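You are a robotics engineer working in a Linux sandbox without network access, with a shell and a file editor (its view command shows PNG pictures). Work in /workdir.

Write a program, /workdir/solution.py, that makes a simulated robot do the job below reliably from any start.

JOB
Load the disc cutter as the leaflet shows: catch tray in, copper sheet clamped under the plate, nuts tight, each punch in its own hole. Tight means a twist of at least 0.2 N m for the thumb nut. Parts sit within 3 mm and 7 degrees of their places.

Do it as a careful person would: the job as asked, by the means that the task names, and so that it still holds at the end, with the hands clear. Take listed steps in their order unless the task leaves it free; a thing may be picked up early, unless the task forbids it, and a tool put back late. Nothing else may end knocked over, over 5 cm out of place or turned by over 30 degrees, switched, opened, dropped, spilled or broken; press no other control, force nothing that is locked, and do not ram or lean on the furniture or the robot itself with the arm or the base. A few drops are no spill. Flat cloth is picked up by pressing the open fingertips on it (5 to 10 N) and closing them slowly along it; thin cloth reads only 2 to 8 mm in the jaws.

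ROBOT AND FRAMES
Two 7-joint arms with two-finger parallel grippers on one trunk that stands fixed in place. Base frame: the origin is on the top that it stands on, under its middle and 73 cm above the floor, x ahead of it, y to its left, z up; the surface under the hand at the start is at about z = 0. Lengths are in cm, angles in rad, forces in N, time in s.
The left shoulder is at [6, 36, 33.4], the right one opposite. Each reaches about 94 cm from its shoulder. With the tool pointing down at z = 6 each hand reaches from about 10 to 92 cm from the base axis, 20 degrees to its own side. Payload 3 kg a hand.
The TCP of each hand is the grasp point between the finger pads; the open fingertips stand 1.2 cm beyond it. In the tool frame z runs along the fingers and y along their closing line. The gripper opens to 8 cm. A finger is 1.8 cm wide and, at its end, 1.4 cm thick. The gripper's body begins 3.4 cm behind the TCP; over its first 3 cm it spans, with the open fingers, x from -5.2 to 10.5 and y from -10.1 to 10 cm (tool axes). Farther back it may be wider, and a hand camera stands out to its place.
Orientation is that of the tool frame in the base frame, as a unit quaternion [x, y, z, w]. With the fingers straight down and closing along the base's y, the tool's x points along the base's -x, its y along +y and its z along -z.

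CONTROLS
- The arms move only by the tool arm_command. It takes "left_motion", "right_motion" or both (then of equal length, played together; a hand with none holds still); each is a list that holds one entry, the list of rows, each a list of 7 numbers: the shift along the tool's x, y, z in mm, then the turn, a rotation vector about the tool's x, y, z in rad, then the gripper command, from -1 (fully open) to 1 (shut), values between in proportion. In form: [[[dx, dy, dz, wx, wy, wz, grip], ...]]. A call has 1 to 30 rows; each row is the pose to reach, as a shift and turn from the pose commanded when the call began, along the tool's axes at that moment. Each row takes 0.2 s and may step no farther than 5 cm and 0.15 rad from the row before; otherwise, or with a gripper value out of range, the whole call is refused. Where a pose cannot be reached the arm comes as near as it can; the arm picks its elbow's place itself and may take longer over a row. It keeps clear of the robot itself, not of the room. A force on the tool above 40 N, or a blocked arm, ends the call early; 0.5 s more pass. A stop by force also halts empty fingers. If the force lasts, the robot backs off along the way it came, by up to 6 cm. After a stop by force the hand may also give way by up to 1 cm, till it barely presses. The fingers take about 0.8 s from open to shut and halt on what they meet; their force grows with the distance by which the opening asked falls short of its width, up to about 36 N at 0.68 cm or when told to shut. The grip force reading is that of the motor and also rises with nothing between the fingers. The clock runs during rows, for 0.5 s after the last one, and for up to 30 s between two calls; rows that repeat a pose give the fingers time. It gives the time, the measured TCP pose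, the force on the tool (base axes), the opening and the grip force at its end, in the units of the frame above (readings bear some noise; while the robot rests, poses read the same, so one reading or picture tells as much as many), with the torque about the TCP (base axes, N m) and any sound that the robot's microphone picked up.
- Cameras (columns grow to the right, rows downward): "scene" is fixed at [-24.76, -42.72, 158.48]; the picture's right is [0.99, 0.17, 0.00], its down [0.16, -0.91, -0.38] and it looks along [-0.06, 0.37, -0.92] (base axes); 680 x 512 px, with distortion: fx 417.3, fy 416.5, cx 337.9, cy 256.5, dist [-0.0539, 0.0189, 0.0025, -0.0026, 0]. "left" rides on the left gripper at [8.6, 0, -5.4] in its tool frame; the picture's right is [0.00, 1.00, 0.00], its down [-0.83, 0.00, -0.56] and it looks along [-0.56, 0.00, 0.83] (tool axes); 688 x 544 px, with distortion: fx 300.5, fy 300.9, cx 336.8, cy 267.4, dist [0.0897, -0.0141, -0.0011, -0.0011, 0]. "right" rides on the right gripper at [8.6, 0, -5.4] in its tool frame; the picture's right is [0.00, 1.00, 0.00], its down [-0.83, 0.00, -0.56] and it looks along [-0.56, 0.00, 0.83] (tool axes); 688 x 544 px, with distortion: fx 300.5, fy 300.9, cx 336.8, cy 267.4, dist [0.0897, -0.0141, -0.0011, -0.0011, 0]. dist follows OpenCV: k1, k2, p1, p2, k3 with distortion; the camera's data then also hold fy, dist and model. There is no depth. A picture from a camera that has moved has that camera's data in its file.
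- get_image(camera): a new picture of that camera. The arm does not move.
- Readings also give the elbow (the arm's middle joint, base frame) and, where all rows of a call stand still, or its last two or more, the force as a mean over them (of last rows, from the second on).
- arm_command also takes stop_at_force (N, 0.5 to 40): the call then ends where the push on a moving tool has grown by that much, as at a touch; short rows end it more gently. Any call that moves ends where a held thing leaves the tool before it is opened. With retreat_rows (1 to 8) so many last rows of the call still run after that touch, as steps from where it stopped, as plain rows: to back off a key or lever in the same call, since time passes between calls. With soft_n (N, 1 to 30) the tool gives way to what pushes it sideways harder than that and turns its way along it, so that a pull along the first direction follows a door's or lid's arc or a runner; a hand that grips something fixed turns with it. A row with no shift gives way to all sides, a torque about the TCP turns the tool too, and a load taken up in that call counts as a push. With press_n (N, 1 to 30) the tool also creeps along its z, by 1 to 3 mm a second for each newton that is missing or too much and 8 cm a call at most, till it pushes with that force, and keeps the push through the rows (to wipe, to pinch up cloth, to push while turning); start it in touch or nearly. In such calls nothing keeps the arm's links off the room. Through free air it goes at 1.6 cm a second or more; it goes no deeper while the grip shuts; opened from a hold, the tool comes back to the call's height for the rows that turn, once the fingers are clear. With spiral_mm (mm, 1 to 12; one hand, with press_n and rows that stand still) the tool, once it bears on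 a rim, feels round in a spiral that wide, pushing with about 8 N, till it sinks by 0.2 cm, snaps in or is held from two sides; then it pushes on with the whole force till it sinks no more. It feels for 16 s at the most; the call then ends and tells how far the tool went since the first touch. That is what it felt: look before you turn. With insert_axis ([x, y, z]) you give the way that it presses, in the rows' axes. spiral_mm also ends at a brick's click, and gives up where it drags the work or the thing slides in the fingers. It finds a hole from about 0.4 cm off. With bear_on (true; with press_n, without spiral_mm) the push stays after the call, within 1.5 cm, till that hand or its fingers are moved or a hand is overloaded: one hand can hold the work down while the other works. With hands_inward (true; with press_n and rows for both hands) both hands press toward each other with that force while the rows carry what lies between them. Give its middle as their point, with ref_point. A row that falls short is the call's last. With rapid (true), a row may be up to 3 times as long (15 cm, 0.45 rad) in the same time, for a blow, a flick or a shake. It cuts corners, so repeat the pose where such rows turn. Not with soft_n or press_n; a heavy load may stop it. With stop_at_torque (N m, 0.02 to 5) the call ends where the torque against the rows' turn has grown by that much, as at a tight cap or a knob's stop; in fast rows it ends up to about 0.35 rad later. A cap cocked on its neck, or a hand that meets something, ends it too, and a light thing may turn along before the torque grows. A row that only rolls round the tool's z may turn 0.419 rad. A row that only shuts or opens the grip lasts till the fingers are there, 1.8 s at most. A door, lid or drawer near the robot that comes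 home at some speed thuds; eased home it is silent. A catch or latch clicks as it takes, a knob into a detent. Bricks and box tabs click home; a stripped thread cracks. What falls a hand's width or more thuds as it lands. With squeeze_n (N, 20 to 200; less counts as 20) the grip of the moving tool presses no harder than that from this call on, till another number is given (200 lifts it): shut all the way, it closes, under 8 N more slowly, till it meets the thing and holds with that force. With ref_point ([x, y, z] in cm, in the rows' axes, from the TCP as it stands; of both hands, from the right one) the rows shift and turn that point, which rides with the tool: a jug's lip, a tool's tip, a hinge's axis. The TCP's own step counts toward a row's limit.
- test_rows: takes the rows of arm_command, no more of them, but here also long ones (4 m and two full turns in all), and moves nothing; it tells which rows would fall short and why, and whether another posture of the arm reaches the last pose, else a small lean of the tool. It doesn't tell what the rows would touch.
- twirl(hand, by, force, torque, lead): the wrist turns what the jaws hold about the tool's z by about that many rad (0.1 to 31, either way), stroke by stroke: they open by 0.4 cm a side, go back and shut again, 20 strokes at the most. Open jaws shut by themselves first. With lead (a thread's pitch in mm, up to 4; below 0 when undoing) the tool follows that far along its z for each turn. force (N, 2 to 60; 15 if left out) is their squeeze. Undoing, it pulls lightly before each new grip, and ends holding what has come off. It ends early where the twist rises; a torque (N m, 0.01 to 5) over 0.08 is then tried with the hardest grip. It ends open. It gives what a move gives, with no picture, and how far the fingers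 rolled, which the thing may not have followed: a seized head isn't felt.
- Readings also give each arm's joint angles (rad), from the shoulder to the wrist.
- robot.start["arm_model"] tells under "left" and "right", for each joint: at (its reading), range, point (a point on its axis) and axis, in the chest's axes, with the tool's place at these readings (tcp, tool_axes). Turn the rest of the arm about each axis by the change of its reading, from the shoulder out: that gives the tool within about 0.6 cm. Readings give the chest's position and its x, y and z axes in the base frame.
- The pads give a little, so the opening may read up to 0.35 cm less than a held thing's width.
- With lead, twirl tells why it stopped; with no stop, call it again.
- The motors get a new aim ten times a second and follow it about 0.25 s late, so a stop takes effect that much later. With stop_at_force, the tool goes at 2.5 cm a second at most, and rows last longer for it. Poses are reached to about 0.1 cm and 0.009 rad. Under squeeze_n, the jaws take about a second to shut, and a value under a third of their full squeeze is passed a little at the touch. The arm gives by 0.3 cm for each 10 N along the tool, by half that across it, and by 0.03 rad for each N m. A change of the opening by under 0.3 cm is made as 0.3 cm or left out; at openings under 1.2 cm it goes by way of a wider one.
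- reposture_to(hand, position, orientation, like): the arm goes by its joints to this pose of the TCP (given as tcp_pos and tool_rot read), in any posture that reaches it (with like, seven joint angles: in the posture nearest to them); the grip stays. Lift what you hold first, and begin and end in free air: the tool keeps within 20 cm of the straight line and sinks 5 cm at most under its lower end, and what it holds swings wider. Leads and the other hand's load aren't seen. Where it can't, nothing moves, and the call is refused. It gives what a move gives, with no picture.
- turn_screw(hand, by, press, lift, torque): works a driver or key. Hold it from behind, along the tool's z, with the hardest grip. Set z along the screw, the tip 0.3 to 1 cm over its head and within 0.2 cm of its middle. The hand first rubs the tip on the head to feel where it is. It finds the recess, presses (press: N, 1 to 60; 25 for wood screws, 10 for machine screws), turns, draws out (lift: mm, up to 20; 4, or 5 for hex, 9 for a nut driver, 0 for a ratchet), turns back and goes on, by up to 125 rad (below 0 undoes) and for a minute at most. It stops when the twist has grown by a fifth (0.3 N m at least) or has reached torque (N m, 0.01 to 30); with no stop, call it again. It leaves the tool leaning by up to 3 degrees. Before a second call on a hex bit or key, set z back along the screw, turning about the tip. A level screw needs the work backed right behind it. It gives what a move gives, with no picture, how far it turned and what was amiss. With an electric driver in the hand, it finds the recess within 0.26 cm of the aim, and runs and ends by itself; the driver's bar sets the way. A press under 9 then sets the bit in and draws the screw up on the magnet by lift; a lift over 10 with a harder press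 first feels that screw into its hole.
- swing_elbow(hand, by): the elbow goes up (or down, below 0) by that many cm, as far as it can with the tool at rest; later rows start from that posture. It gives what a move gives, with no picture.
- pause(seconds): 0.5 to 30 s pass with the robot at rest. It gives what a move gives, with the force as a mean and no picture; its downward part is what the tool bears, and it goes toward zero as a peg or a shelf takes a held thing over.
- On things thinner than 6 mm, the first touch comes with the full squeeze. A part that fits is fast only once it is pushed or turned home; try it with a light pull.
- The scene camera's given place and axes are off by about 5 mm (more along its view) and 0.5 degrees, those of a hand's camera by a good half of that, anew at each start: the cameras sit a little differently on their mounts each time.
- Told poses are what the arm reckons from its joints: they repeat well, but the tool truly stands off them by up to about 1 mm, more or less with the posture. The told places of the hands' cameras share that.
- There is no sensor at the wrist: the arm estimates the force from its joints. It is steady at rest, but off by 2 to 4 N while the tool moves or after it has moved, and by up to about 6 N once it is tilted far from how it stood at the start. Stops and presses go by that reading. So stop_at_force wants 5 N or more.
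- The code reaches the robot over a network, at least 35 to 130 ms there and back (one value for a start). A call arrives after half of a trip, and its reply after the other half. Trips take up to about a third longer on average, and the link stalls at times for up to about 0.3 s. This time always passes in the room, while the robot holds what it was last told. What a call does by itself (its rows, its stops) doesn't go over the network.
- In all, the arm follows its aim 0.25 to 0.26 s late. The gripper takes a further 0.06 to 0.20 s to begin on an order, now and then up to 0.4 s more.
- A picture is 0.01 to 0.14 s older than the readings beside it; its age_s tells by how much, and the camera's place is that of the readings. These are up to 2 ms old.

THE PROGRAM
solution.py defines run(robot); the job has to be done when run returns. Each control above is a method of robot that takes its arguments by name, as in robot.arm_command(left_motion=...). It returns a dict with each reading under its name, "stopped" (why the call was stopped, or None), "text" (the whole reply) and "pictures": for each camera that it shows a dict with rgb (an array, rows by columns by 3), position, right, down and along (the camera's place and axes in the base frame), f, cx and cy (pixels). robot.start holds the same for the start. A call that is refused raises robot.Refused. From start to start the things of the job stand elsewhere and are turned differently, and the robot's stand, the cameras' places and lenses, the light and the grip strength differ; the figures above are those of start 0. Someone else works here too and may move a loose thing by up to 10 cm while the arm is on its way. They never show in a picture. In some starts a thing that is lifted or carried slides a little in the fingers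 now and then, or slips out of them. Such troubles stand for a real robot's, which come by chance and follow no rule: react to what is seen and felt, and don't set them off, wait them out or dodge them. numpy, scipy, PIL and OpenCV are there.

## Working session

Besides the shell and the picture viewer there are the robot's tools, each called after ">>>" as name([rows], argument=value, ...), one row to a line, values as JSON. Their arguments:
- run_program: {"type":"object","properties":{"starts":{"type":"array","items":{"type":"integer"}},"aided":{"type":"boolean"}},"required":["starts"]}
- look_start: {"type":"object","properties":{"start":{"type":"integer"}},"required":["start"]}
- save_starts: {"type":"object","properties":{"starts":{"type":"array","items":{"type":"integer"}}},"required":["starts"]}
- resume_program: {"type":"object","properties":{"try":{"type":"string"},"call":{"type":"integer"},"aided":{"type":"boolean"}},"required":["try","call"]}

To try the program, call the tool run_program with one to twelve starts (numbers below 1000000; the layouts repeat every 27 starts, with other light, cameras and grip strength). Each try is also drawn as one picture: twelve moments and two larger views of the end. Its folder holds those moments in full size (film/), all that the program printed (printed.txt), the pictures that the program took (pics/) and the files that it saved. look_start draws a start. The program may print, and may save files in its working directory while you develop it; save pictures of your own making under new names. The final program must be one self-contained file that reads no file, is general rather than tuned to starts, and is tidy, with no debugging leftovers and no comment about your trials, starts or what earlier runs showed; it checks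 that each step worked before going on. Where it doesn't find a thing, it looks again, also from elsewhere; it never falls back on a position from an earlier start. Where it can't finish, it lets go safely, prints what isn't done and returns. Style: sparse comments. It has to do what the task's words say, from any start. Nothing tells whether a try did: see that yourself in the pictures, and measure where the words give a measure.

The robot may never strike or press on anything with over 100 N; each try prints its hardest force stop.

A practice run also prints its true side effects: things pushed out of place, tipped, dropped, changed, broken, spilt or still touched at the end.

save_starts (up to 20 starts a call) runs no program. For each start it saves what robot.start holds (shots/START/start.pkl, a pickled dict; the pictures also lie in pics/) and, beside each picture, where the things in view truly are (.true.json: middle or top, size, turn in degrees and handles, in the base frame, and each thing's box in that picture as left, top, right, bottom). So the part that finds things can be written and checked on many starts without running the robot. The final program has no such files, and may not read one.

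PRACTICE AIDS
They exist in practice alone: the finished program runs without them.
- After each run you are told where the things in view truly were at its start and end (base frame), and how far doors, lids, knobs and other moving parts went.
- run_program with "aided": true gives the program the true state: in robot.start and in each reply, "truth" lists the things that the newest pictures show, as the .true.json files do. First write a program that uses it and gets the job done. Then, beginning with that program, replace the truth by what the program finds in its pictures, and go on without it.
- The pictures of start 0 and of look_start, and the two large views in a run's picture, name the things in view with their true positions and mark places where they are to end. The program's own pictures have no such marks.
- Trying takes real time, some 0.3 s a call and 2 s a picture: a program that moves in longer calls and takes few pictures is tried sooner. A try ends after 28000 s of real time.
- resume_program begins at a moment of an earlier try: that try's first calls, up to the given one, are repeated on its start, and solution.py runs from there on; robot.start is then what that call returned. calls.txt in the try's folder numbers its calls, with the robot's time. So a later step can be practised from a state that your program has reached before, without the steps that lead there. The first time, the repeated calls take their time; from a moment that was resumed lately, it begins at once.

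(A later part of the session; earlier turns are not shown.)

View /workdir/runs/041_start205/film.png

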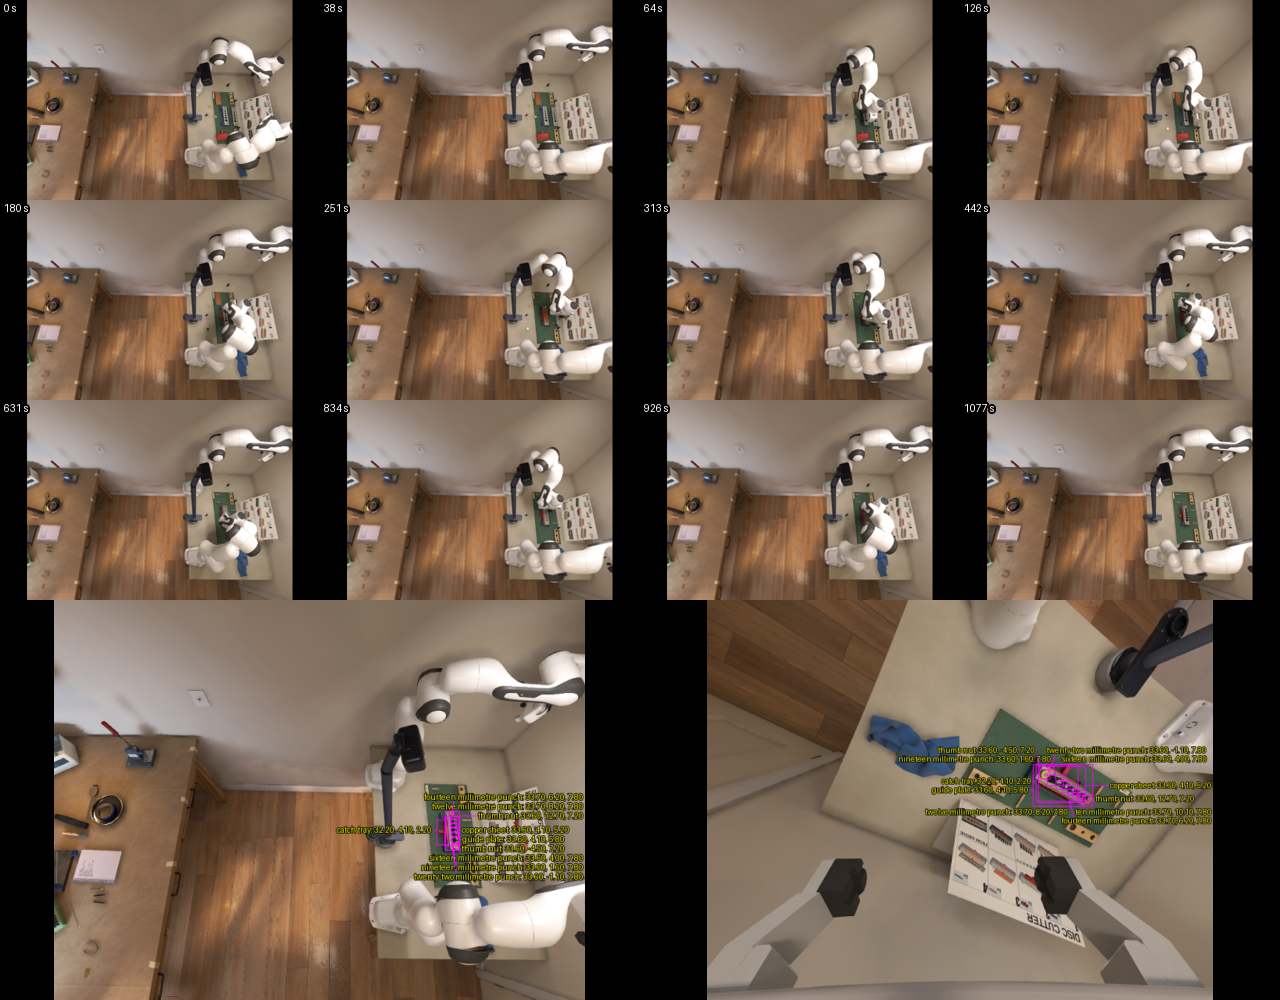

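```bash
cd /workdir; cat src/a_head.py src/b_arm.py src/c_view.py
```

```text
"""Loads a disc cutter: catch tray, copper sheet, guide plate, two thumb nuts and six punches.

Lengths are in cm. Every part is found with the hand cameras, and each grasp is chosen with a
model of the arms and of what stands on the bench.
"""
import copy
import functools
import itertools
import math

import cv2
import numpy as np
from scipy import ndimage
from scipy.optimize import linear_sum_assignment
from scipy.sparse.csgraph import dijkstra
from scipy.spatial.transform import Rotation

HANDS = ('left', 'right')
X, Y, Z = np.eye(3)
NOTHING = np.zeros((0, 3))

# The cutter's frame: origin on the bench under the base, x toward the back stop, y toward the small holes.
BOARD_TOP, SLOT_FLOOR, DIE_TOP, STUD_TOP = 0.9, 1.2, 5.1, 8.0
SHEET_TOP, PLATE_TOP = 5.2, 6.4
STUD_Y = 8.6
HOLE_Y = {1.0: 5.9, 1.2: 4.1, 1.4: 2.1, 1.6: -0.1, 1.9: -2.55, 2.2: -5.3}
PUNCH_LENGTH, NUT_RADIUS, NUT_HEIGHT = 5.2, 1.3, 1.5
TAB_X, WALL, TRAY_RUN, NUT_DROP = -4.85, 0.3, 6.3, 0.8
FINGERTIP, HOVER = 1.2, 7.0


class Trouble(Exception):
    """A step did not come off; the caller may look again and retry."""


# ---------------------------------------------------------------- geometry

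def turn(axis, degrees):
    return cv2.Rodrigues(np.asarray(axis, float) * math.radians(degrees))[0]


def unit(v):
    return np.asarray(v, float) / np.maximum(np.linalg.norm(v, axis=-1, keepdims=True), 1e-9)


def ramp(value, zero, one):
    return np.clip((value - zero) / (one - zero), 0, 1)


def pose(position=(0, 0, 0), axes=None):
    T = np.eye(4)
    T[:3, 3] = position
    if axes is not None:
        T[:3, :3] = axes
    return T


def twisted(x):
    """The pose for a shift and a rotation vector."""
    return pose(x[:3], cv2.Rodrigues(np.array(x[3:6], float))[0])


def apply(T, points):
    return np.asarray(points, float) @ T[:3, :3].T + T[:3, 3]


def inverse(T):
    return pose(-T[:3, :3].T @ T[:3, 3], T[:3, :3].T)


def moved(T, shift):
    return pose(T[:3, 3] + shift, T[:3, :3])


def rotvec(R):
    return Rotation.from_matrix(R).as_rotvec()


def heading(T):
    return math.degrees(math.atan2(T[1, 0], T[0, 0]))


def tilt_of(T):
    return math.degrees(math.acos(np.clip(T[2, 2], -1, 1)))


def upright(T):
    return pose(T[:3, 3], turn(Z, heading(T)))


def swing_onto(a, b):
    """The shortest turn that takes direction a to direction b."""
    hinge = np.cross(unit(a), unit(b))
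    return turn(unit(hinge) if hinge.any() else X, math.degrees(math.acos(np.clip(unit(a) @ unit(b), -1, 1))))


def tool_axes(yaw, lean=0.0):
    """Fingers down with the camera facing along yaw; a positive lean lifts the camera's side."""
    return turn(Z, yaw) @ turn(Y, lean) @ np.diag([-1.0, 1.0, -1.0])


def box_surface(low, high, step):
    ticks = [np.linspace(a, b, max(2, math.ceil((b - a) / step) + 1)) for a, b in zip(low, high)]
    grid = np.stack(np.meshgrid(*ticks, indexing='ij'), -1).reshape(-1, 3)
    return grid[(np.isclose(grid, low) | np.isclose(grid, high)).any(1)]


class Solid:
    """A box, or a cylinder along z, given by its bounds in a frame."""

    def __init__(self, T, low, high, round_=False):
        low, high = np.array(low, float), np.array(high, float)
        self.T, self.half, self.round = T @ pose((low + high) / 2), (high - low) / 2, round_

    def placed(self, T):
        return Solid(T @ self.T, -self.half, self.half, self.round)

    def grown(self, margin):
        return Solid(self.T, -self.half - margin, self.half + margin, self.round)

    def distance(self, points):
        local = np.abs((points - self.T[:3, 3]) @ self.T[:3, :3])
        if self.round:
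            d = np.stack([np.hypot(local[..., 0], local[..., 1]) - self.half[0], local[..., 2] - self.half[2]], -1)
        else:
            d = local - self.half
        return np.linalg.norm(np.maximum(d, 0), axis=-1) + np.minimum(d.max(-1), 0)

    def surface(self, step=0.7):
        points = box_surface(-self.half, self.half, step)
        if self.round:
            radius = np.maximum(np.hypot(points[:, 0], points[:, 1]), self.half[0])
            points[:, :2] *= (self.half[0] / radius)[:, None]
        return apply(self.T, points)


def block(x0, x1, y0, y1, z0, z1):
    return Solid(pose(), (x0, y0, z0), (x1, y1, z1))


def rod(T, radius, z0, z1):
    return Solid(T, (-radius, -radius, z0), (radius, radius, z1), True)


def hidden(points, eye, solids):
    """Which of the points (n, 3) the solids hide from the eye."""
    if not len(solids):
        return np.zeros(len(points), bool)
    frames = np.array([solid.T for solid in solids])
    half = np.array([solid.half * ([0.92, 0.92, 1] if solid.round else 1) for solid in solids])[:, None] - 0.03
    start = (points - frames[:, None, :3, 3]) @ frames[:, :3, :3]
    way = (eye - points) @ frames[:, :3, :3] + 1e-9
    enter, leave = (-np.sign(way) * half - start) / way, (np.sign(way) * half - start) / way
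    near = np.maximum(np.maximum(enter[..., 0], enter[..., 1]), enter[..., 2])
    far = np.minimum(np.minimum(leave[..., 0], leave[..., 1]), leave[..., 2])
    return ((near < far) & (far > 0) & (near < 1)).any(0)


def gap(points, solids, radii=0.0, most=7.0):
    """Least distance from each set of points (..., n, 3), taken as spheres, to the solids, up to most."""
    flat, radii = points.reshape(-1, 3), np.broadcast_to(radii, points.shape[:-1]).ravel()
    least, far = np.full(len(flat), float(most)), most + radii.max(initial=0)
    x, y, z = np.ascontiguousarray(flat.T)
    for solid in solids:
        (cx, cy, cz), (ex, ey, ez) = solid.T[:3, 3], np.abs(solid.T[:3, :3]) @ solid.half + far
        near = np.flatnonzero((z < cz + ez) & (np.abs(x - cx) < ex) & (np.abs(y - cy) < ey))
        if len(near):
            least[near] = np.minimum(least[near], solid.distance(flat[near]) - radii[near])
    return least.reshape(points.shape[:-1]).min(-1, initial=most)


def carried(frames, points):
    """The points as they lie in each of several frames."""
    return points @ frames[..., :3, :3].swapaxes(-1, -2) + frames[..., None, :3, 3]


def apart(A, B):
    """The distance and the angle in degrees between two poses."""
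    return np.linalg.norm(A[:3, 3] - B[:3, 3]), math.degrees(np.linalg.norm(rotvec(A[:3, :3].T @ B[:3, :3])))

# ---------------------------------------------------------------- the arms

CAMERA = (8.6, 0, -5.4)
BODY_BLOCKS = [block(-2.1, 2.1, -10.2, 10.2, -5.0, -3.4), block(-3.2, 3.2, -10.4, 10.4, -12.5, -6.0),
               block(-5.3, -2.0, -1.9, 1.9, -8.5, -4.2), block(6.9, 11.3, -2.0, 2.0, -9.5, -4.2),
               block(3.2, 9.0, -1.2, 1.2, -12.0, -8.0)]
FINGER_BLOCKS = [block(-0.9, 0.9, 0, 1.45, -0.7, FINGERTIP), block(-1.0, 1.0, 0.3, 2.1, -2.0, -0.7),
                 block(-1.1, 1.1, 0.3, 2.7, -3.4, -2.0)]
HAND_BODY = np.concatenate([solid.surface(step) for solid, step in zip(BODY_BLOCKS, (0.9, 1.7, 1.1, 1.1, 2.0))])
FINGER = np.concatenate([solid.surface(step) for solid, step in zip(FINGER_BLOCKS, (0.5, 0.7, 0.8))])


def finger_points(width):
    one = FINGER + np.multiply.outer(width, Y / 2)[..., None, :]
    return np.concatenate([one, one * [1, -1, 1]], -2)


def hand_points(width):
    return np.concatenate([HAND_BODY, finger_points(width)])


def finger_solids(tool, width):
    sides = [tool @ pose(axes=turn(Z, angle)) @ pose(Y * width / 2) for angle in (0, 180)]
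    return [solid.placed(side) for side in sides for solid in FINGER_BLOCKS]


class Chain:
    """Kinematics of one arm, for many postures at once."""

    RADII = np.array([6.5, 6.3, 6.3, 6.0, 5.5, 5.0, 5.0, 5.3, 5.3, 5.0, 4.8])

    def __init__(self, model, chest):
        self.at = np.array(model['at'])
        self.low, self.high = np.array(model['range']).T
        self.middle = (self.low + self.high) / 2
        self.point = apply(chest, model['point'])
        self.axis = np.array([chest[:3, :3] @ unit(a) for a in model['axis']])
        self.tool = chest @ pose(model['tcp'], Rotation.from_matrix(np.array(model['tool_axes']).T).as_matrix())
        self.shoulder = self.point[0]

    def forward(self, q):
        """Tool poses, and a point on and the direction of each joint's axis."""
        T = np.tile(np.eye(4), (len(q), 1, 1))
        points, axes = [], []
        for i, (point, axis) in enumerate(zip(self.point, self.axis)):
            points.append(T[:, :3, :3] @ point + T[:, :3, 3])
            axes.append(T[:, :3, :3] @ axis)
            step = np.tile(np.eye(4), (len(q), 1, 1))
            step[:, :3, :3] = Rotation.from_rotvec(np.outer(q[:, i] - self.at[i], axis)).as_matrix()
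            step[:, :3, 3] = point - step[:, :3, :3] @ point
            T = T @ step
        return T @ self.tool, np.stack(points, 1), np.stack(axes, 1)

    def solve(self, goals, q, hold_elbow=False, rounds=14):
        """Postures for the goals from first guesses q, and the room left to the joints' ends (< 0: no way)."""
        q = np.array(q, float)
        for _ in range(rounds):
            T, points, axes = self.forward(q)
            error = np.c_[(goals[:, :3, 3] - T[:, :3, 3]) / 30, rotvec(goals[:, :3, :3] @ T[:, :3, :3].swapaxes(1, 2))]
            J = np.concatenate([np.cross(axes, T[:, None, :3, 3] - points) / 30, axes], 2)
            if hold_elbow:
                J[:, 2] = 0
            step = (J @ np.linalg.solve(J.swapaxes(1, 2) @ J + 1e-3 * np.eye(6), error[..., None]))[..., 0]
            q += step / np.maximum(np.abs(step).max(1, keepdims=True) / 0.5, 1)
            if hold_elbow:
                q[:, 6] = (q[:, 6] - self.middle[6] + np.pi) % (2 * np.pi) - np.pi + self.middle[6]
        room = np.minimum(q - self.low, self.high - q) * [1, 1, 1, 2, 1, 1, 1]
        return q, np.where(np.linalg.norm(error, axis=1) < 0.003, room.min(1), -1)

    def guess(self, goals, twist):
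        """Elbow-up postures facing the goals, with the upper arm's joint set to twist."""
        reach = goals[:, :3, 3] - 20 * goals[:, :3, 2] - self.shoulder
        facing = np.arctan2(reach[:, 1], reach[:, 0]) * np.sign(self.axis[0, 2])
        q = np.tile([0, 0.05, 0, 2.4, 0, 0.7, 0], (len(goals), 1))
        q[:, 2] = twist
        q[:, 0] = facing - q[:, 2]
        T, _, axes = self.forward(q)
        a, b = T[:, :3, 1], goals[:, :3, 1]
        q[:, 6] = np.arctan2((np.cross(a, b) * axes[:, 6]).sum(1), (a * b).sum(1))
        return q

    def spheres(self, q):
        """Tool poses, and the centres of spheres that cover the links from the upper arm to the flange."""
        _, p, a = found = self.forward(q)
        back = -found[0][:, :3, 2]
        fore = p[:, 4] - p[:, 3]
        return found[0], np.stack([
            (p[:, 1] + 2 * p[:, 2]) / 3, p[:, 3] + 6.5 * a[:, 3], p[:, 3] - 6.5 * a[:, 3], p[:, 3] + 0.35 * fore,
            p[:, 3] + 0.65 * fore, p[:, 4] + 7 * a[:, 5], p[:, 4] - 7 * a[:, 5], p[:, 4], p[:, 6] + 14 * back,
            p[:, 6] + 7 * back, p[:, 6] + 2 * back], 1)


# ---------------------------------------------------------------- pictures

class Lens:
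    """What is learnt about a hand camera: the correction to its mount, and how the bare bench looks in it."""

    def __init__(self):
        self.mount, self.white = np.zeros(6), None


class View:
    """One picture of a hand camera."""

    def __init__(self, picture, lens, tool, width):
        axes = np.array([picture['right'], picture['down'], picture['along']], float).T
        # The camera is placed from the tool's reading, so that both share the same error.
        self.told = pose(apply(tool, CAMERA), Rotation.from_matrix(axes).as_matrix())
        self.lens, self.tool, self.width, self.tints = lens, tool, width, {}
        self.focal = np.array([picture['f'], picture.get('fy', picture['f'])], float)
        self.centre = np.array([picture['cx'], picture['cy']], float)
        self.dist = np.array(picture.get('dist', np.zeros(5)), float)
        self.rgb = np.asarray(picture['rgb'], np.uint8)
        self.free = np.zeros(self.rgb.shape[:2], np.uint8)
        self.free[4:int(self.centre[1] + 0.78 * self.focal[1]), 4:-4] = 1
        for side in (1, -1):
            finger = (FINGER + Y * width / 2) * [1, side, 1]
            for part in (finger[:, 2] >= -0.7, finger[:, 2] <= -0.7):
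                hull = cv2.convexHull(self.project(apply(tool, finger[part])).round().astype(np.int32))
                cv2.fillConvexPoly(self.free, hull, 0)
                cv2.polylines(self.free, [hull], True, 0, 8 if lens.mount.any() else 20)
        smooth = cv2.GaussianBlur(self.rgb.astype(np.float32), (0, 0), 0.7)
        if lens.white is None:
            bench = self.project(np.stack(np.meshgrid(np.arange(8, 45), np.arange(-45, 45), 0), -1).reshape(-1, 3))
            colours = sample(smooth, bench[self.shows(bench)])
            lens.white = np.median(colours[colours.sum(1) > np.percentile(colours.sum(1), 55)], 0)
        self.balanced = (smooth + 4) / (lens.white + 4)
        patch = cv2.blur(self.balanced[10:300], (1, 3))
        self.noise = np.median(np.linalg.norm(np.gradient(patch, axis=1), axis=2) / np.sqrt(patch.mean(2) + 0.05))

    def shows(self, pixels):
        return sample(self.free, pixels, cv2.INTER_NEAREST) > 0

    def tint(self, name):
        """How much each pixel looks like the named material, from 0 to 1."""
        if name not in self.tints:
            tone = np.log(cv2.GaussianBlur(self.balanced, (0, 0), 0.7))
            light, red, blue = tone.sum(2) / 3, tone[..., 0] - tone[..., 1], tone[..., 2] - tone[..., 1]
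            if name == 'green':
                value = ramp(red, -0.1, -0.2) * ramp(blue, 0.15, 0.05)
            elif name == 'blue':
                value = ramp(red, -0.08, -0.16) * ramp(blue, 0.12, 0.22)
            elif name == 'red':
                value = ramp(red + blue, 0.25, 0.5) * ramp(red, 0.25, 0.4)
            elif name == 'copper':
                glare = np.maximum(ramp(light, 0.22, 0.36), ramp(light, -0.3, -0.15) * ramp(red - blue + light / 2, 0.16, 0.26))
                value = np.maximum(ramp(red, 0.2, 0.33) * ramp(red + blue, 0.4, 0.25), glare)
            elif name == 'brass':
                value = ramp(blue, -0.16, -0.32) * ramp(red, 0.36, 0.26)
            else:
                size = int(np.clip(3.2 * self.focal[0] / (self.eye[2] - 3), 25, 110))
                around = cv2.morphologyEx(tone[..., 1], cv2.MORPH_CLOSE, np.ones((size, size), np.uint8))
                on_board = ramp(cv2.blur(self.tint('green'), (size, size)), 0.2, 0.4)
                on_board *= ramp(np.abs(red + 0.02), 0.22, 0.12) * ramp(np.abs(blue - 0.05), 0.24, 0.14)
                grey = np.maximum(ramp(np.abs(red - 0.08), 0.32, 0.22), ramp(light, -1.25, -1.55) * ramp(red, 0.3, 0.2))
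                sunk = ramp(around - tone[..., 1], 0.3, 0.7) * grey * ramp(blue, 0.3, 0.2)
                value = np.maximum(on_board, sunk) * ramp(light, -0.3, -0.65)
            self.tints[name] = value.astype(np.float32)
        return self.tints[name]

    def camera(self, mount=None):
        mount = self.lens.mount if mount is None else mount
        return self.told @ twisted(mount)

    @property
    def eye(self):
        return self.camera()[:3, 3]

    def project(self, points, mount=None):
        """Pixels of points; those behind or far beside the camera land outside the picture."""
        camera = self.camera(mount)
        x, y, z = np.tensordot(camera[:3, :3].T, points - camera[:3, 3], (1, -1))
        depth = np.maximum(z, np.sqrt(x * x + y * y) / 2 + 1e-6)
        x, y = x / depth, y / depth
        k1, k2, p1, p2, k3 = self.dist
        r = x * x + y * y
        scale = 1 + r * (k1 + r * (k2 + r * k3))
        return np.stack([(x * scale + 2 * p1 * x * y + p2 * (r + 2 * x * x)) * self.focal[0] + self.centre[0],
                         (y * scale + p1 * (r + 2 * y * y) + 2 * p2 * x * y) * self.focal[1] + self.centre[1]], -1)


def sample(image, pixels, mode=cv2.INTER_LINEAR):
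    """Values of an image at an array of pixels; zero outside."""
    flat = np.asarray(pixels, np.float32).reshape(-1, 2)
    padded = np.zeros((len(flat) // 128 + 1, 128, 2), np.float32)
    padded.reshape(-1, 2)[:len(flat)] = flat
    values = cv2.remap(image, padded, None, mode).reshape((-1,) + image.shape[2:])
    return values[:len(flat)].reshape(np.shape(pixels)[:-1] + image.shape[2:])
```

```bash
cd /workdir; cat src/d_fit.py src/f_drive.py src/g_plan.py
```

```text
# ---------------------------------------------------------------- fitting shapes to pictures

LEVEL = (1.0, 1.0, 0.01, 0.03, 0.03, 3)
LOOSE = (1.0, 1.0, 0.5, 8, 8, 6)
FALLEN = (2.0, 2.0, 2.0, 20, 20, 15)
HOMING = (9, 6, 4, 3, 2)


def strokes(corners, step=0.3):
    """Samples along a closed line, each as a point and a second one just beyond it."""
    closed = np.concatenate([corners, corners[:1]])
    run = np.r_[0, np.cumsum(np.linalg.norm(np.diff(closed, axis=0), axis=1))]
    at = np.linspace(0, run[-1], max(14, round(run[-1] / step)), endpoint=False)[:, None] + [0.05, 0.06]
    return np.stack([np.interp(at, run, coordinate) for coordinate in closed.T], -1)


def circle(radius, z, y=0.0):
    angles = np.linspace(0, 2 * np.pi, 32, endpoint=False)
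    return np.c_[radius * np.cos(angles), y + radius * np.sin(angles), np.full(32, z)]


def rectangle(x0, x1, y0, y1, z):
    return np.array([(x0, y0, z), (x1, y0, z), (x1, y1, z), (x0, y1, z)], float)


class Shape:
    """A thing's solids, the convex bodies whose outline shows in its tint, and the edges marked on it."""

    def __init__(self, blocks, bodies=(), marks=(), tint=None, step=0.3):
        self.blocks, self.tint = blocks, tint
        self.bodies = [np.concatenate(body) for body in bodies]
        self.marks = np.concatenate([strokes(mark, step) for mark in marks] + [np.zeros((0, 2, 3))])
        self.points = np.concatenate([block.surface() for block in blocks])
        self.middle = (self.points.min(0) + self.points.max(0)) / 2

    def solids(self, T):
        return [block.placed(T) for block in self.blocks]

    def outline(self, T, view):
        camera = inverse(view.camera()) @ T

        def flat(points):
            local = apply(camera, points)
            return (view.focal * local[:, :2] / np.maximum(local[:, 2:], 0.5)).astype(np.float32)

        rims = [body[cv2.convexHull(flat(body), returnPoints=False)[:, 0]] for body in self.bodies]
        found = [np.zeros((0, 2, 3))]
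        for rim in rims:
            edges = strokes(rim, 0.25)
            for other in (flat(other) for other in rims if other is not rim):
                edges = edges[[cv2.pointPolygonTest(other, p, True) < -1 for p in flat(edges[:, 0]).tolist()]]
            found.append(edges)
        return np.concatenate(found)

    def edges(self, T, view, others=()):
        """The samples of its edges that the view shows, in its own frame, and which lie on the outline."""
        outline = self.outline(T, view)
        edges = np.concatenate([outline, self.marks])
        outer = np.arange(len(edges)) < len(outline)
        points = apply(T, edges[:, 0])
        seen = view.shows(view.project(points))
        raised = points + 0.1 * np.sign(edges[:, 0, 2:] - 0.5) * T[:3, 2]
        seen[~outer] &= ~hidden(raised[~outer], view.eye, self.solids(T))
        seen &= ~hidden(points, view.eye, others)
        return edges[seen], outer[seen]


def nearest_edges(view, edges, outer, tint, reach):
    """For each sample: the best edge within reach across it, the normal, its offset in pixels and its weight."""
    pixels = view.project(edges)
    along = unit(pixels[:, 1] - pixels[:, 0])
    normal = along[:, ::-1] * [1, -1]
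    step = 0.5 if reach < 9 else 1.0
    offsets = np.arange(-reach - 2, reach + 2.01, step)
    line = pixels[:, :1] + offsets[:, None] * normal[:, None]
    profile = sum(sample(view.balanced, line + k * along[:, None]) for k in (-1, 0, 1)) / 3
    change = np.linalg.norm(np.gradient(profile, step, axis=1), axis=2) / np.sqrt(profile.mean(2) + 0.05)
    fitting = view.shows(line).astype(float)
    if tint:
        inside = sample(view.tint(tint), line - 2.5 * normal[:, None])
        outside = sample(view.tint(tint), line + 2.5 * normal[:, None])
        fitting *= np.where(outer[:, None], 0.3 + 0.7 * ramp(inside - outside, -0.1, 0.4), 1)
    peak = (change >= np.roll(change, 1, 1)) & (change >= np.roll(change, -1, 1)) & (np.abs(offsets) <= reach)
    merit = peak * fitting * np.sqrt(change) * (1 - 0.5 * (offsets / reach) ** 2)
    best = np.clip(merit.argmax(1), 1, len(offsets) - 2)
    rows = np.arange(len(best))
    a, b, c = (change[rows, best + k] for k in (-1, 0, 1))
    offset = offsets[best] + step * np.clip(0.5 * (a - c) / np.minimum(a - 2 * b + c, -1e-6), -0.5, 0.5)
    weight = (peak * fitting)[rows, best] * ramp(b, 2 * view.noise, 5 * view.noise + 0.01)
    return pixels[:, 0] + offset[:, None] * normal, normal, offset, weight


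def agreement(shape, T, views, others=()):
    """The share of the shape's visible edges that the pictures bear out, and how many samples are visible."""
    total, count = 0.0, 0
    for view in views:
        edges, outer = shape.edges(T, view, others)
        if len(edges) > 3:
            _, _, offset, weight = nearest_edges(view, apply(T, edges), outer, shape.tint, 2)
            total, count = total + (weight * np.exp(-(offset / 1.3) ** 2)).sum(), count + len(edges)
    return total / max(count, 1), count


def fit(shape, T, views, spread, reaches=(6, 3, 2), others=(), frame=None, lens=None):
    """The pose near T whose edges match the views.

    spread gives the likely shift (cm) and turn (degrees) along the frame's axes, by default upright ones at the
    shape's middle. With a lens, the mount of its camera is corrected as well.
    """
    frame = pose(apply(T, shape.middle)) if frame is None else frame
    sigma = np.r_[spread[:3], np.radians(spread[3:]), [0.3] * 3 + [0.006] * 3 if lens else []]
    x = np.r_[np.zeros(6), lens.mount if lens else []]
    local = inverse(frame) @ T

    def posed(x):
        return frame @ twisted(x) @ local

    for reach in reaches:
        found = []
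        for view in views:
            edges, outer = shape.edges(posed(x), view, others)
            if len(edges) > 3:
                nearness = np.clip(28 / np.linalg.norm(view.eye - frame[:3, 3]), 1, 1 + max(reach - 2, 0) / 4)
                found.append((view, edges[:, 0],
                              *nearest_edges(view, apply(posed(x), edges), outer, shape.tint, round(reach * nearness))))
        if not found:
            break

        def misses(x):
            at, mount = posed(x), x[6:] if lens else None
            return np.concatenate([((view.project(apply(at, points), mount) - pixels) * normal).sum(1)
                                   for view, points, pixels, normal, _, _ in found])

        trust, miss = np.concatenate([f[-1] for f in found]), misses(x)
        slope = np.stack([(misses(x + 1e-3 * step) - miss) / 1e-3 for step in np.diag(sigma)], 1)
        change = np.zeros(len(x))
        for scale in np.linspace(reach, max(0.5, reach / 4), 6):
            weight = trust / (1 + ((miss + slope @ change) / scale) ** 2) / (4 * scale ** 2)
            change = -np.linalg.solve(slope.T * weight @ slope + np.eye(len(x)), slope.T * weight @ miss + x / sigma)
        x = x + change * sigma
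        if lens:
            lens.mount = x[6:]
    return posed(x)


def fit_in_jaws(shape, taken, last, view, others):
    """The agreement and pose of a held thing: it is as it was taken or last seen, has sunk, or has slid some other way."""
    frame = view.tool @ pose(axes=swing_onto(Z, -view.tool[2, :3] * [1, 0, 1]))
    known = [(0, last)] if all(np.less(apart(taken, last), (0.15, 2))) else [(0.04, last), (0, taken)]
    trials = [(doubt, T, pose(), (0.06, 0.05, 0.04, 0.3, 1.5, 0.3), (4, 3, 2)) for doubt, T in known]
    trials += [(doubt + 0.1, T, pose(z * Z), (0.08, 0.05, 0.8, 0.3, 1.5, 0.3), HOMING) for doubt, T in known for z in (0, 0.7, 1.5)]
    trials += [(0.25, last, pose(x * X, turn(Y, tilt)), (0.8, 0.05, 0.8, 0.5, 15, 0.5), HOMING)
               for x, tilt in ((0, 0), (0.7, 0), (-0.7, 0), (0, 15), (0, -15))]
    fits = [fit(shape, frame @ slide @ inverse(frame) @ T, [view], spread, reaches, others, frame)
            for _, T, slide, spread, reaches in trials]
    share, count = np.array([agreement(shape, T, [view], others) for T in fits]).T
    scores = share * np.minimum(count / max(0.8 * count[0], 20), 1)
    best = np.argmax(scores - [trial[0] for trial in trials])
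    return scores[best], fits[best]


def hole_marks(z):
    return [circle(size / 2 + 0.015, z, y) for size, y in HOLE_Y.items()]


def cuboid(x0, x1, y0, y1, z0, z1, bevel=0.0):
    layers = [(z0, 1, 1), (z1, 1, 1), (z0 + bevel, 1, 0), (z0 + bevel, 0, 1), (z1 - bevel, 1, 0), (z1 - bevel, 0, 1)]
    return [rectangle(x0 + a * bevel, x1 - a * bevel, y0 + b * bevel, y1 - b * bevel, z)
            for z, a, b in layers[:6 if bevel else 2]]


def punch_shape(size):
    r = size / 2
    body = [circle(r - 0.01, 0), circle(r - 0.01, PUNCH_LENGTH - 0.35), circle(r - 0.15, PUNCH_LENGTH)]
    return Shape([rod(pose(), r, 0, PUNCH_LENGTH)], [body], tint='black')


CUTTER = Shape(
    [block(-2.2, 2.2, -10, 10, 3.2, DIE_TOP), block(3.4, 4, -7, 7, BOARD_TOP, 3.2),
     block(-4, 4, 7, 10.4, BOARD_TOP, 3.2), block(-4, 4, -10.4, -7, BOARD_TOP, 3.2),
     rod(pose(STUD_Y * Y), 0.4, DIE_TOP, STUD_TOP), rod(pose(-STUD_Y * Y), 0.4, DIE_TOP, STUD_TOP)],
    [[circle(0.4, DIE_TOP, y), circle(0.4, STUD_TOP - 0.08, y), circle(0.32, STUD_TOP, y)] for y in (STUD_Y, -STUD_Y)],
    [rectangle(-2.2, 2.2, -10, 10, DIE_TOP), *hole_marks(DIE_TOP)])
BOARD = Shape([block(-10, 14, -28, 28, 0, BOARD_TOP)], [[rectangle(-10, 14, -28, 28, BOARD_TOP)]], tint='green')
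RACKS = [block(8.2, 11.85, 13.2, 26.9, 0, 2.3), block(8.2, 11.85, -26.9, -13.2, 0, 2.3)]
BATTEN_TOP = (10.5, 0, 1.7)
BATTENS = [block(7.9, 13.1, y - 0.4, y + 0.4, 0, 1.7) for y in (-6.9, 6.9)]
BATTENS += [block(-6.2, -3.0, y - 0.4, y + 0.4, 0, 2.1) for y in (15, 25)]
CARD = pose((0, 0, 0.5), turn(Y, 30))
LEAFLET = Shape([Solid(CARD, (0, -21, 0), (14, 21, 30))], step=0.6,
                marks=[apply(CARD, rectangle(0, 30, -21, 21, 0)[:, ::-1])])
TRAY = Shape([block(-3.3, 3.3, -6.6, 6.6, 0, 1.6), block(-6, -3.3, -0.8, 0.8, 0, 1.8)],
             [cuboid(-3.3, 3.3, -6.6, 6.6, 0, 1.6, 0.12), cuboid(-6, -3, -0.8, 0.8, 0, 1.8, 0.12)], tint='red')
SHEET = Shape([block(-2.7, 2.7, -7.5, 7.5, 0, 0.1)], [cuboid(-2.7, 2.7, -7.5, 7.5, 0, 0.1)], tint='copper')
PLATE = Shape([block(-2.1, 2.1, -10, 10, 0, 1.2)], [cuboid(-2.1, 2.1, -10, 10, 0, 1.2)],
              [rectangle(-2.1, 2.1, -10, 10, 1.2), *hole_marks(1.1), circle(0.42, 1.1, STUD_Y), circle(0.42, 1.1, -STUD_Y)])
NUT = Shape([rod(pose(), 1.3, 0.4, 1.5), rod(pose(), 0.73, 0, 0.4)],
            [[circle(1.22, 0.42), circle(1.3, 0.5), circle(1.3, 1.44), circle(1.24, 1.5)], [circle(0.73, 0), circle(0.73, 0.5)]],
            [circle(0.43, 1.5), circle(0.43, 0), circle(0.73, 0)], 'brass', 0.2)
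PUNCHES = {size: punch_shape(size) for size in HOLE_Y}
# What shows only on the upper side: the tray's rim and the plate's numbers.
TOPS = {TRAY: Shape(TRAY.blocks, marks=[rectangle(-2.98, 2.98, -6.28, 6.28, 1.6)]),
        PLATE: Shape(PLATE.blocks, marks=[rectangle(-1.85, -1.55, y + side, y + side + 0.01, 1.2)
                                          for y in HOLE_Y.values() for side in (-0.25, 0.25)])}

# ---------------------------------------------------------------- driving an arm

class Link:
    """The robot and its latest readings."""

    def __init__(self, robot):
        self.robot, self.reading = robot, robot.start

    def call(self, name, **arguments):
        reply = getattr(self.robot, name)(**arguments)
        if 'time_s' in reply:
            self.reading = reply
        if 'left the tool' in (reply.get('stopped') or ''):
            raise Trouble('a part slipped out of the fingers')
        return reply


class Arm:
    def __init__(self, link, name):
        start = link.robot.start
        self.link, self.name = link, name
        self.chain = Chain(start['arm_model'][name], pose(start['chest position'], np.array(start['chest axes']).T))
        self.side = np.sign(self.chain.shoulder[1])
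        self.lens, self.other = Lens(), None
        self.opening, self.load = 8.0, NOTHING

    def read(self, what):
        return np.array(self.link.reading[f'{self.name}_{what}'], float)

    @property
    def tool(self):
        return pose(self.read('tcp_pos'), Rotation.from_quat(self.read('tool_rot')).as_matrix())

    @property
    def joints(self):
        return self.read('joint angles')

    @property
    def width(self):
        return float(self.read('width'))

    def rows(self, goals, pace):
        """Rows that lead through the goals in straight lines, pace cm to a row."""
        here, last, rows = inverse(self.tool), np.eye(4), []
        for goal in goals:
            goal = here @ goal
            shift, twist = goal[:3, 3] - last[:3, 3], rotvec(last[:3, :3].T @ goal[:3, :3])
            count = max(1, math.ceil(np.linalg.norm(shift) / pace), math.ceil(np.linalg.norm(twist) / 0.1))
            for part in np.arange(1, count + 1) / count:
                axes = last[:3, :3] @ Rotation.from_rotvec(part * twist).as_matrix()
                rows.append([*(10 * (last[:3, 3] + part * shift)).tolist(), *rotvec(axes).tolist(), 1 - self.opening / 4])
            last = goal
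        return rows

    def command(self, rows, **options):
        return self.link.call('arm_command', **{self.name + '_motion': [rows]}, **options)

    def move(self, *goals, pace=2.5, rest=0, **options):
        """Straight moves; returns why they were stopped, or None."""
        rows = self.rows(goals, pace)
        while len(rows) + rest > 30:
            pace *= 1.3
            rows = self.rows(goals, pace)
        return self.command(rows + rows[-1:] * rest, **options)['stopped']

    def wait(self, count=1, **options):
        return self.command([[0, 0, 0, 0, 0, 0, 1 - self.opening / 4]] * count, **options)['stopped']

    def roll(self, steps, **options):
        """Steps on the tool's own axis, each as its shift, its angle and the opening."""
        rows = [[0, 0, float(10 * shift), 0, 0, float(angle), 1 - opening / 4] for shift, angle, opening in steps]
        if self.command(rows, **options)['stopped']:
            raise Trouble(f'the {self.name} hand was stopped as it turned')

    def ease(self, *goals, pace=0.5, force=8):
        """Straight moves that end at a touch; True if the tool got there."""
        before = self.read('contact_force')
        stopped = self.move(*goals, pace=pace, rest=1, stop_at_force=force)
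        if stopped and np.linalg.norm(self.read('contact_force') - before) < 0.5 * force and len(goals) == 1:
            self.move(*goals, pace=min(pace, 0.2), rest=1, stop_at_force=force)
        distance, angle = apart(self.tool, goals[-1])
        return distance < 0.3 and angle < 2

    def jaws(self, opening, **options):
        if opening != self.opening:
            self.opening = float(opening)
            self.wait(2, **options)

    def reaches(self, *goals):
        reply = self.link.call('test_rows', **{self.name + '_motion': [self.rows(goals, 3.0)[:30]]})
        return 'fall short' not in reply['text']

    def swing(self, q):
        """Go by the joints to a posture; False where the robot refuses."""
        goal = self.chain.forward(q[None])[0][0]
        try:
            reply = self.link.call('reposture_to', hand=self.name, position=goal[:3, 3].tolist(), like=q.tolist(),
                                   orientation=Rotation.from_matrix(goal[:3, :3]).as_quat().tolist())
        except self.link.robot.Refused:
            return False
        if reply['stopped']:
            raise Trouble(f'the {self.name} arm was stopped on its way: {reply["stopped"]}')
        return True

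    def look(self):
        self.wait()
        picture = self.link.call('get_image', camera=self.name)['pictures'][self.name]
        return View(picture, self.lens, self.tool, self.width)



# ---------------------------------------------------------------- ways for an arm

REST = np.array([0.45, -0.25, -0.4, 1.6, -0.1, 2.1, -0.5])
TWISTS = (0.3, 0.0, 0.7, 1.1, -0.4)


def trunk_of(arms):
    """The pole between the arms, and their feet."""
    solids = [rod(pose(), 5, 0, 7.5), rod(pose((-4, 0, 0)), 3, 0, 110)]
    for arm in arms:
        T = pose(arm.chain.shoulder * [1, 1, 0])
        solids += [rod(T, 8, 0, 28), Solid(T, (-16, -9.5, 0), (3.5, 9.5, 5))]
    return solids


def room_beside(tools, width, solids):
    """Room between the hand at these poses and the solids, beyond what must be kept."""
    return np.minimum(gap(carried(tools, HAND_BODY), solids, most=2) - 0.3,
                      gap(carried(tools, finger_points(width)), solids, most=2) - 0.12)


class Planner:
    """Finds postures and ways for one arm among the solids on the bench, with the other arm standing still."""

    def __init__(self, arm, other, other_joints, bench, without=()):
        self.arm, self.chain = arm, arm.chain
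        self.room, self.things, self.supports = bench.room(), bench.things(*without), bench.supports()
        self.trunk = bench.trunk[:2] + [foot.grown(1.4) for foot in bench.trunk[2:]]
        tool, centres = other.chain.spheres(other_joints[None])
        _, points, axes = other.chain.forward(other_joints[None])
        self.other = [rod(pose(c), r - 0.8, 0.8 - r, r - 0.8) for c, r in zip(centres[0], Chain.RADII)]
        self.other += [Solid(tool[0], (-5.3, -10.4, -12), (11.3, 10.4, FINGERTIP)),
                       rod(pose(points[0, 1], swing_onto(Z, axes[0, 1])), 7, -12, 12)]

    def link_room(self, q):
        _, centres = self.chain.spheres(q)
        return np.minimum.reduce([gap(centres, self.room, Chain.RADII) - 2.0,
                                  gap(centres, self.things + self.supports, Chain.RADII) - 0.5,
                                  gap(centres[:, 4:], self.trunk + self.other, Chain.RADII[4:]) - 1.2,
                                  gap(centres[:, :4], self.trunk[:2] + self.other, Chain.RADII[:4]) - 2.0])

    def hand_room(self, tools, width):
        """Room around the hand, beyond what must be kept; negative where it would touch."""
        body, fingers = carried(tools, HAND_BODY), carried(tools, finger_points(width))
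        room = np.minimum.reduce([room_beside(tools, width, self.things), gap(body, self.supports + self.room, most=2) - 0.3,
                                  gap(fingers, self.room + self.trunk, most=2) - 0.4,
                                  gap(body[:, ::2], self.trunk + self.other, most=2) - 0.3])
        floor = gap(fingers, self.supports, most=0.2) - 0.1
        return np.where(floor < 0, np.minimum(room, floor), room)

    def postures(self, paths):
        """For paths (n, k, 4, 4) of tool poses, the best posture at each first pose and its worth (< 0: none)."""
        count = len(paths)
        best, worth = np.zeros((count, 7)), np.full(count, -1.0)
        for twist in TWISTS:
            todo = np.flatnonzero(worth < 0.8)
            if not len(todo):
                break
            start, room = self.chain.solve(paths[todo, 0], self.chain.guess(paths[todo, 0], twist), True)
            q, value = start, np.ones(len(todo))
            for k in range(paths.shape[1]):
                if k:
                    q, room = self.chain.solve(paths[todo, k], q, rounds=5)
                value = np.minimum.reduce([value, (room - 0.07) / 0.3, self.link_room(q) / 2.5])
            better = value > worth[todo] + 0.05 * (worth[todo] > 0)
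            best[todo[better]], worth[todo[better]] = start[better], value[better]
        return best, worth

    def leg_is_clear(self, a, b):
        """Whether the straight way between two postures keeps its distance, or at least that of its ends."""
        q = np.linspace(a, b, max(5, math.ceil(np.abs(b - a).max() / 0.05)))
        links = self.link_room(q)
        if links.min() < min(-0.3, links[0] - 0.1):
            return False
        tools = self.chain.forward(q)[0]
        points = carried(tools, np.concatenate([hand_points(self.arm.width)[::2], self.arm.load]))
        away = np.linalg.norm(tools[:, None, :3, 3] - tools[[0, -1], :3, 3], axis=2)
        for solids, kept in ((self.things + self.supports + self.room, 2.0), (self.trunk + self.other, 1.5)):
            room = gap(points, solids)
            if (room < np.minimum((np.minimum(room[[0, -1]], 1.0) - 0.1 + 0.2 * away).min(1), kept)).any():
                return False
        return points[..., 2].min() > -0.5

    def stopovers(self, q):
        """Postures above the given one, and toward the open middle of the bench."""
        tool = self.chain.forward(q[None])[0][0]
        outward = unit((tool[:3, 3] - self.chain.shoulder) * [1, 1, 0])
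        inward = unit(np.array([30, 0, 0]) - tool[:3, 3] * [1, 1, 0])
        shifts = [6 * Z, 12 * Z, 8 * Z + 7 * inward, 8 * Z + 6 * outward, 20 * Z + 8 * inward, 10 * Z + 16 * inward]
        found, room = self.chain.solve(np.array([moved(tool, s) for s in shifts]), np.tile(q, (len(shifts), 1)))
        return list(found[room > 0.06])

    def hubs(self, *ends):
        """Postures in free air, with the wrist rolled as at the ends."""
        side = self.arm.side
        places = ((34, 4, 26), (40, 22, 36), (26, -6, 24), (36, -12, 36), (44, 38, 42))
        tools = np.array([pose((x, side * y, z), tool_axes(-side * 70)) for x, y, z in places])
        found, room = self.chain.solve(tools, self.chain.guess(tools, 0.3), True)
        return [np.r_[q[:6], end[6]] for q in found[room > 0] for end in ends]

    def way(self, goal, refused):
        """The shortest clear way to a posture as a list of postures, or None."""
        start = self.arm.joints
        nodes = np.array([start, goal, *self.stopovers(start), *self.stopovers(goal), *self.hubs(start, goal)])
        length = np.abs(nodes[:, None] - nodes).max(2) + 0.6
        for leg in refused:
            length[np.ix_(*(np.abs(nodes - q).max(1) < 0.1 for q in leg))] = 0
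        clear = set()
        while True:
            before, path = dijkstra(length, indices=0, return_predecessors=True)[1], [1]
            if before[1] < 0:
                return None
            while path[0]:
                path.insert(0, before[path[0]])
            for leg in zip(path, path[1:]):
                if leg not in clear and not self.leg_is_clear(*nodes[list(leg)]):
                    length[leg] = 0
                    break
                clear.add(leg)
            else:
                return nodes[path[1:]]

    def travel(self, goal):
        """Take the arm to a posture; False if there is no way."""
        refused = []
        while len(refused) < 5:
            way = self.way(goal, refused)
            if way is None:
                break
            for q in way:
                here = self.arm.joints
                if np.abs(q - here).max() > 0.01 and not self.arm.swing(q):
                    refused.append((here, q))
                    break
            else:
                return True
        return False

    def lookouts(self, tools):
        """Postures for those of the tool poses that can be reached with room to spare."""
        tools = np.array(tools)
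        postures, worth = self.postures(tools[:, None])
        return list(postures[(worth > 0) & (self.hand_room(tools, 8) > 0.8)])
```

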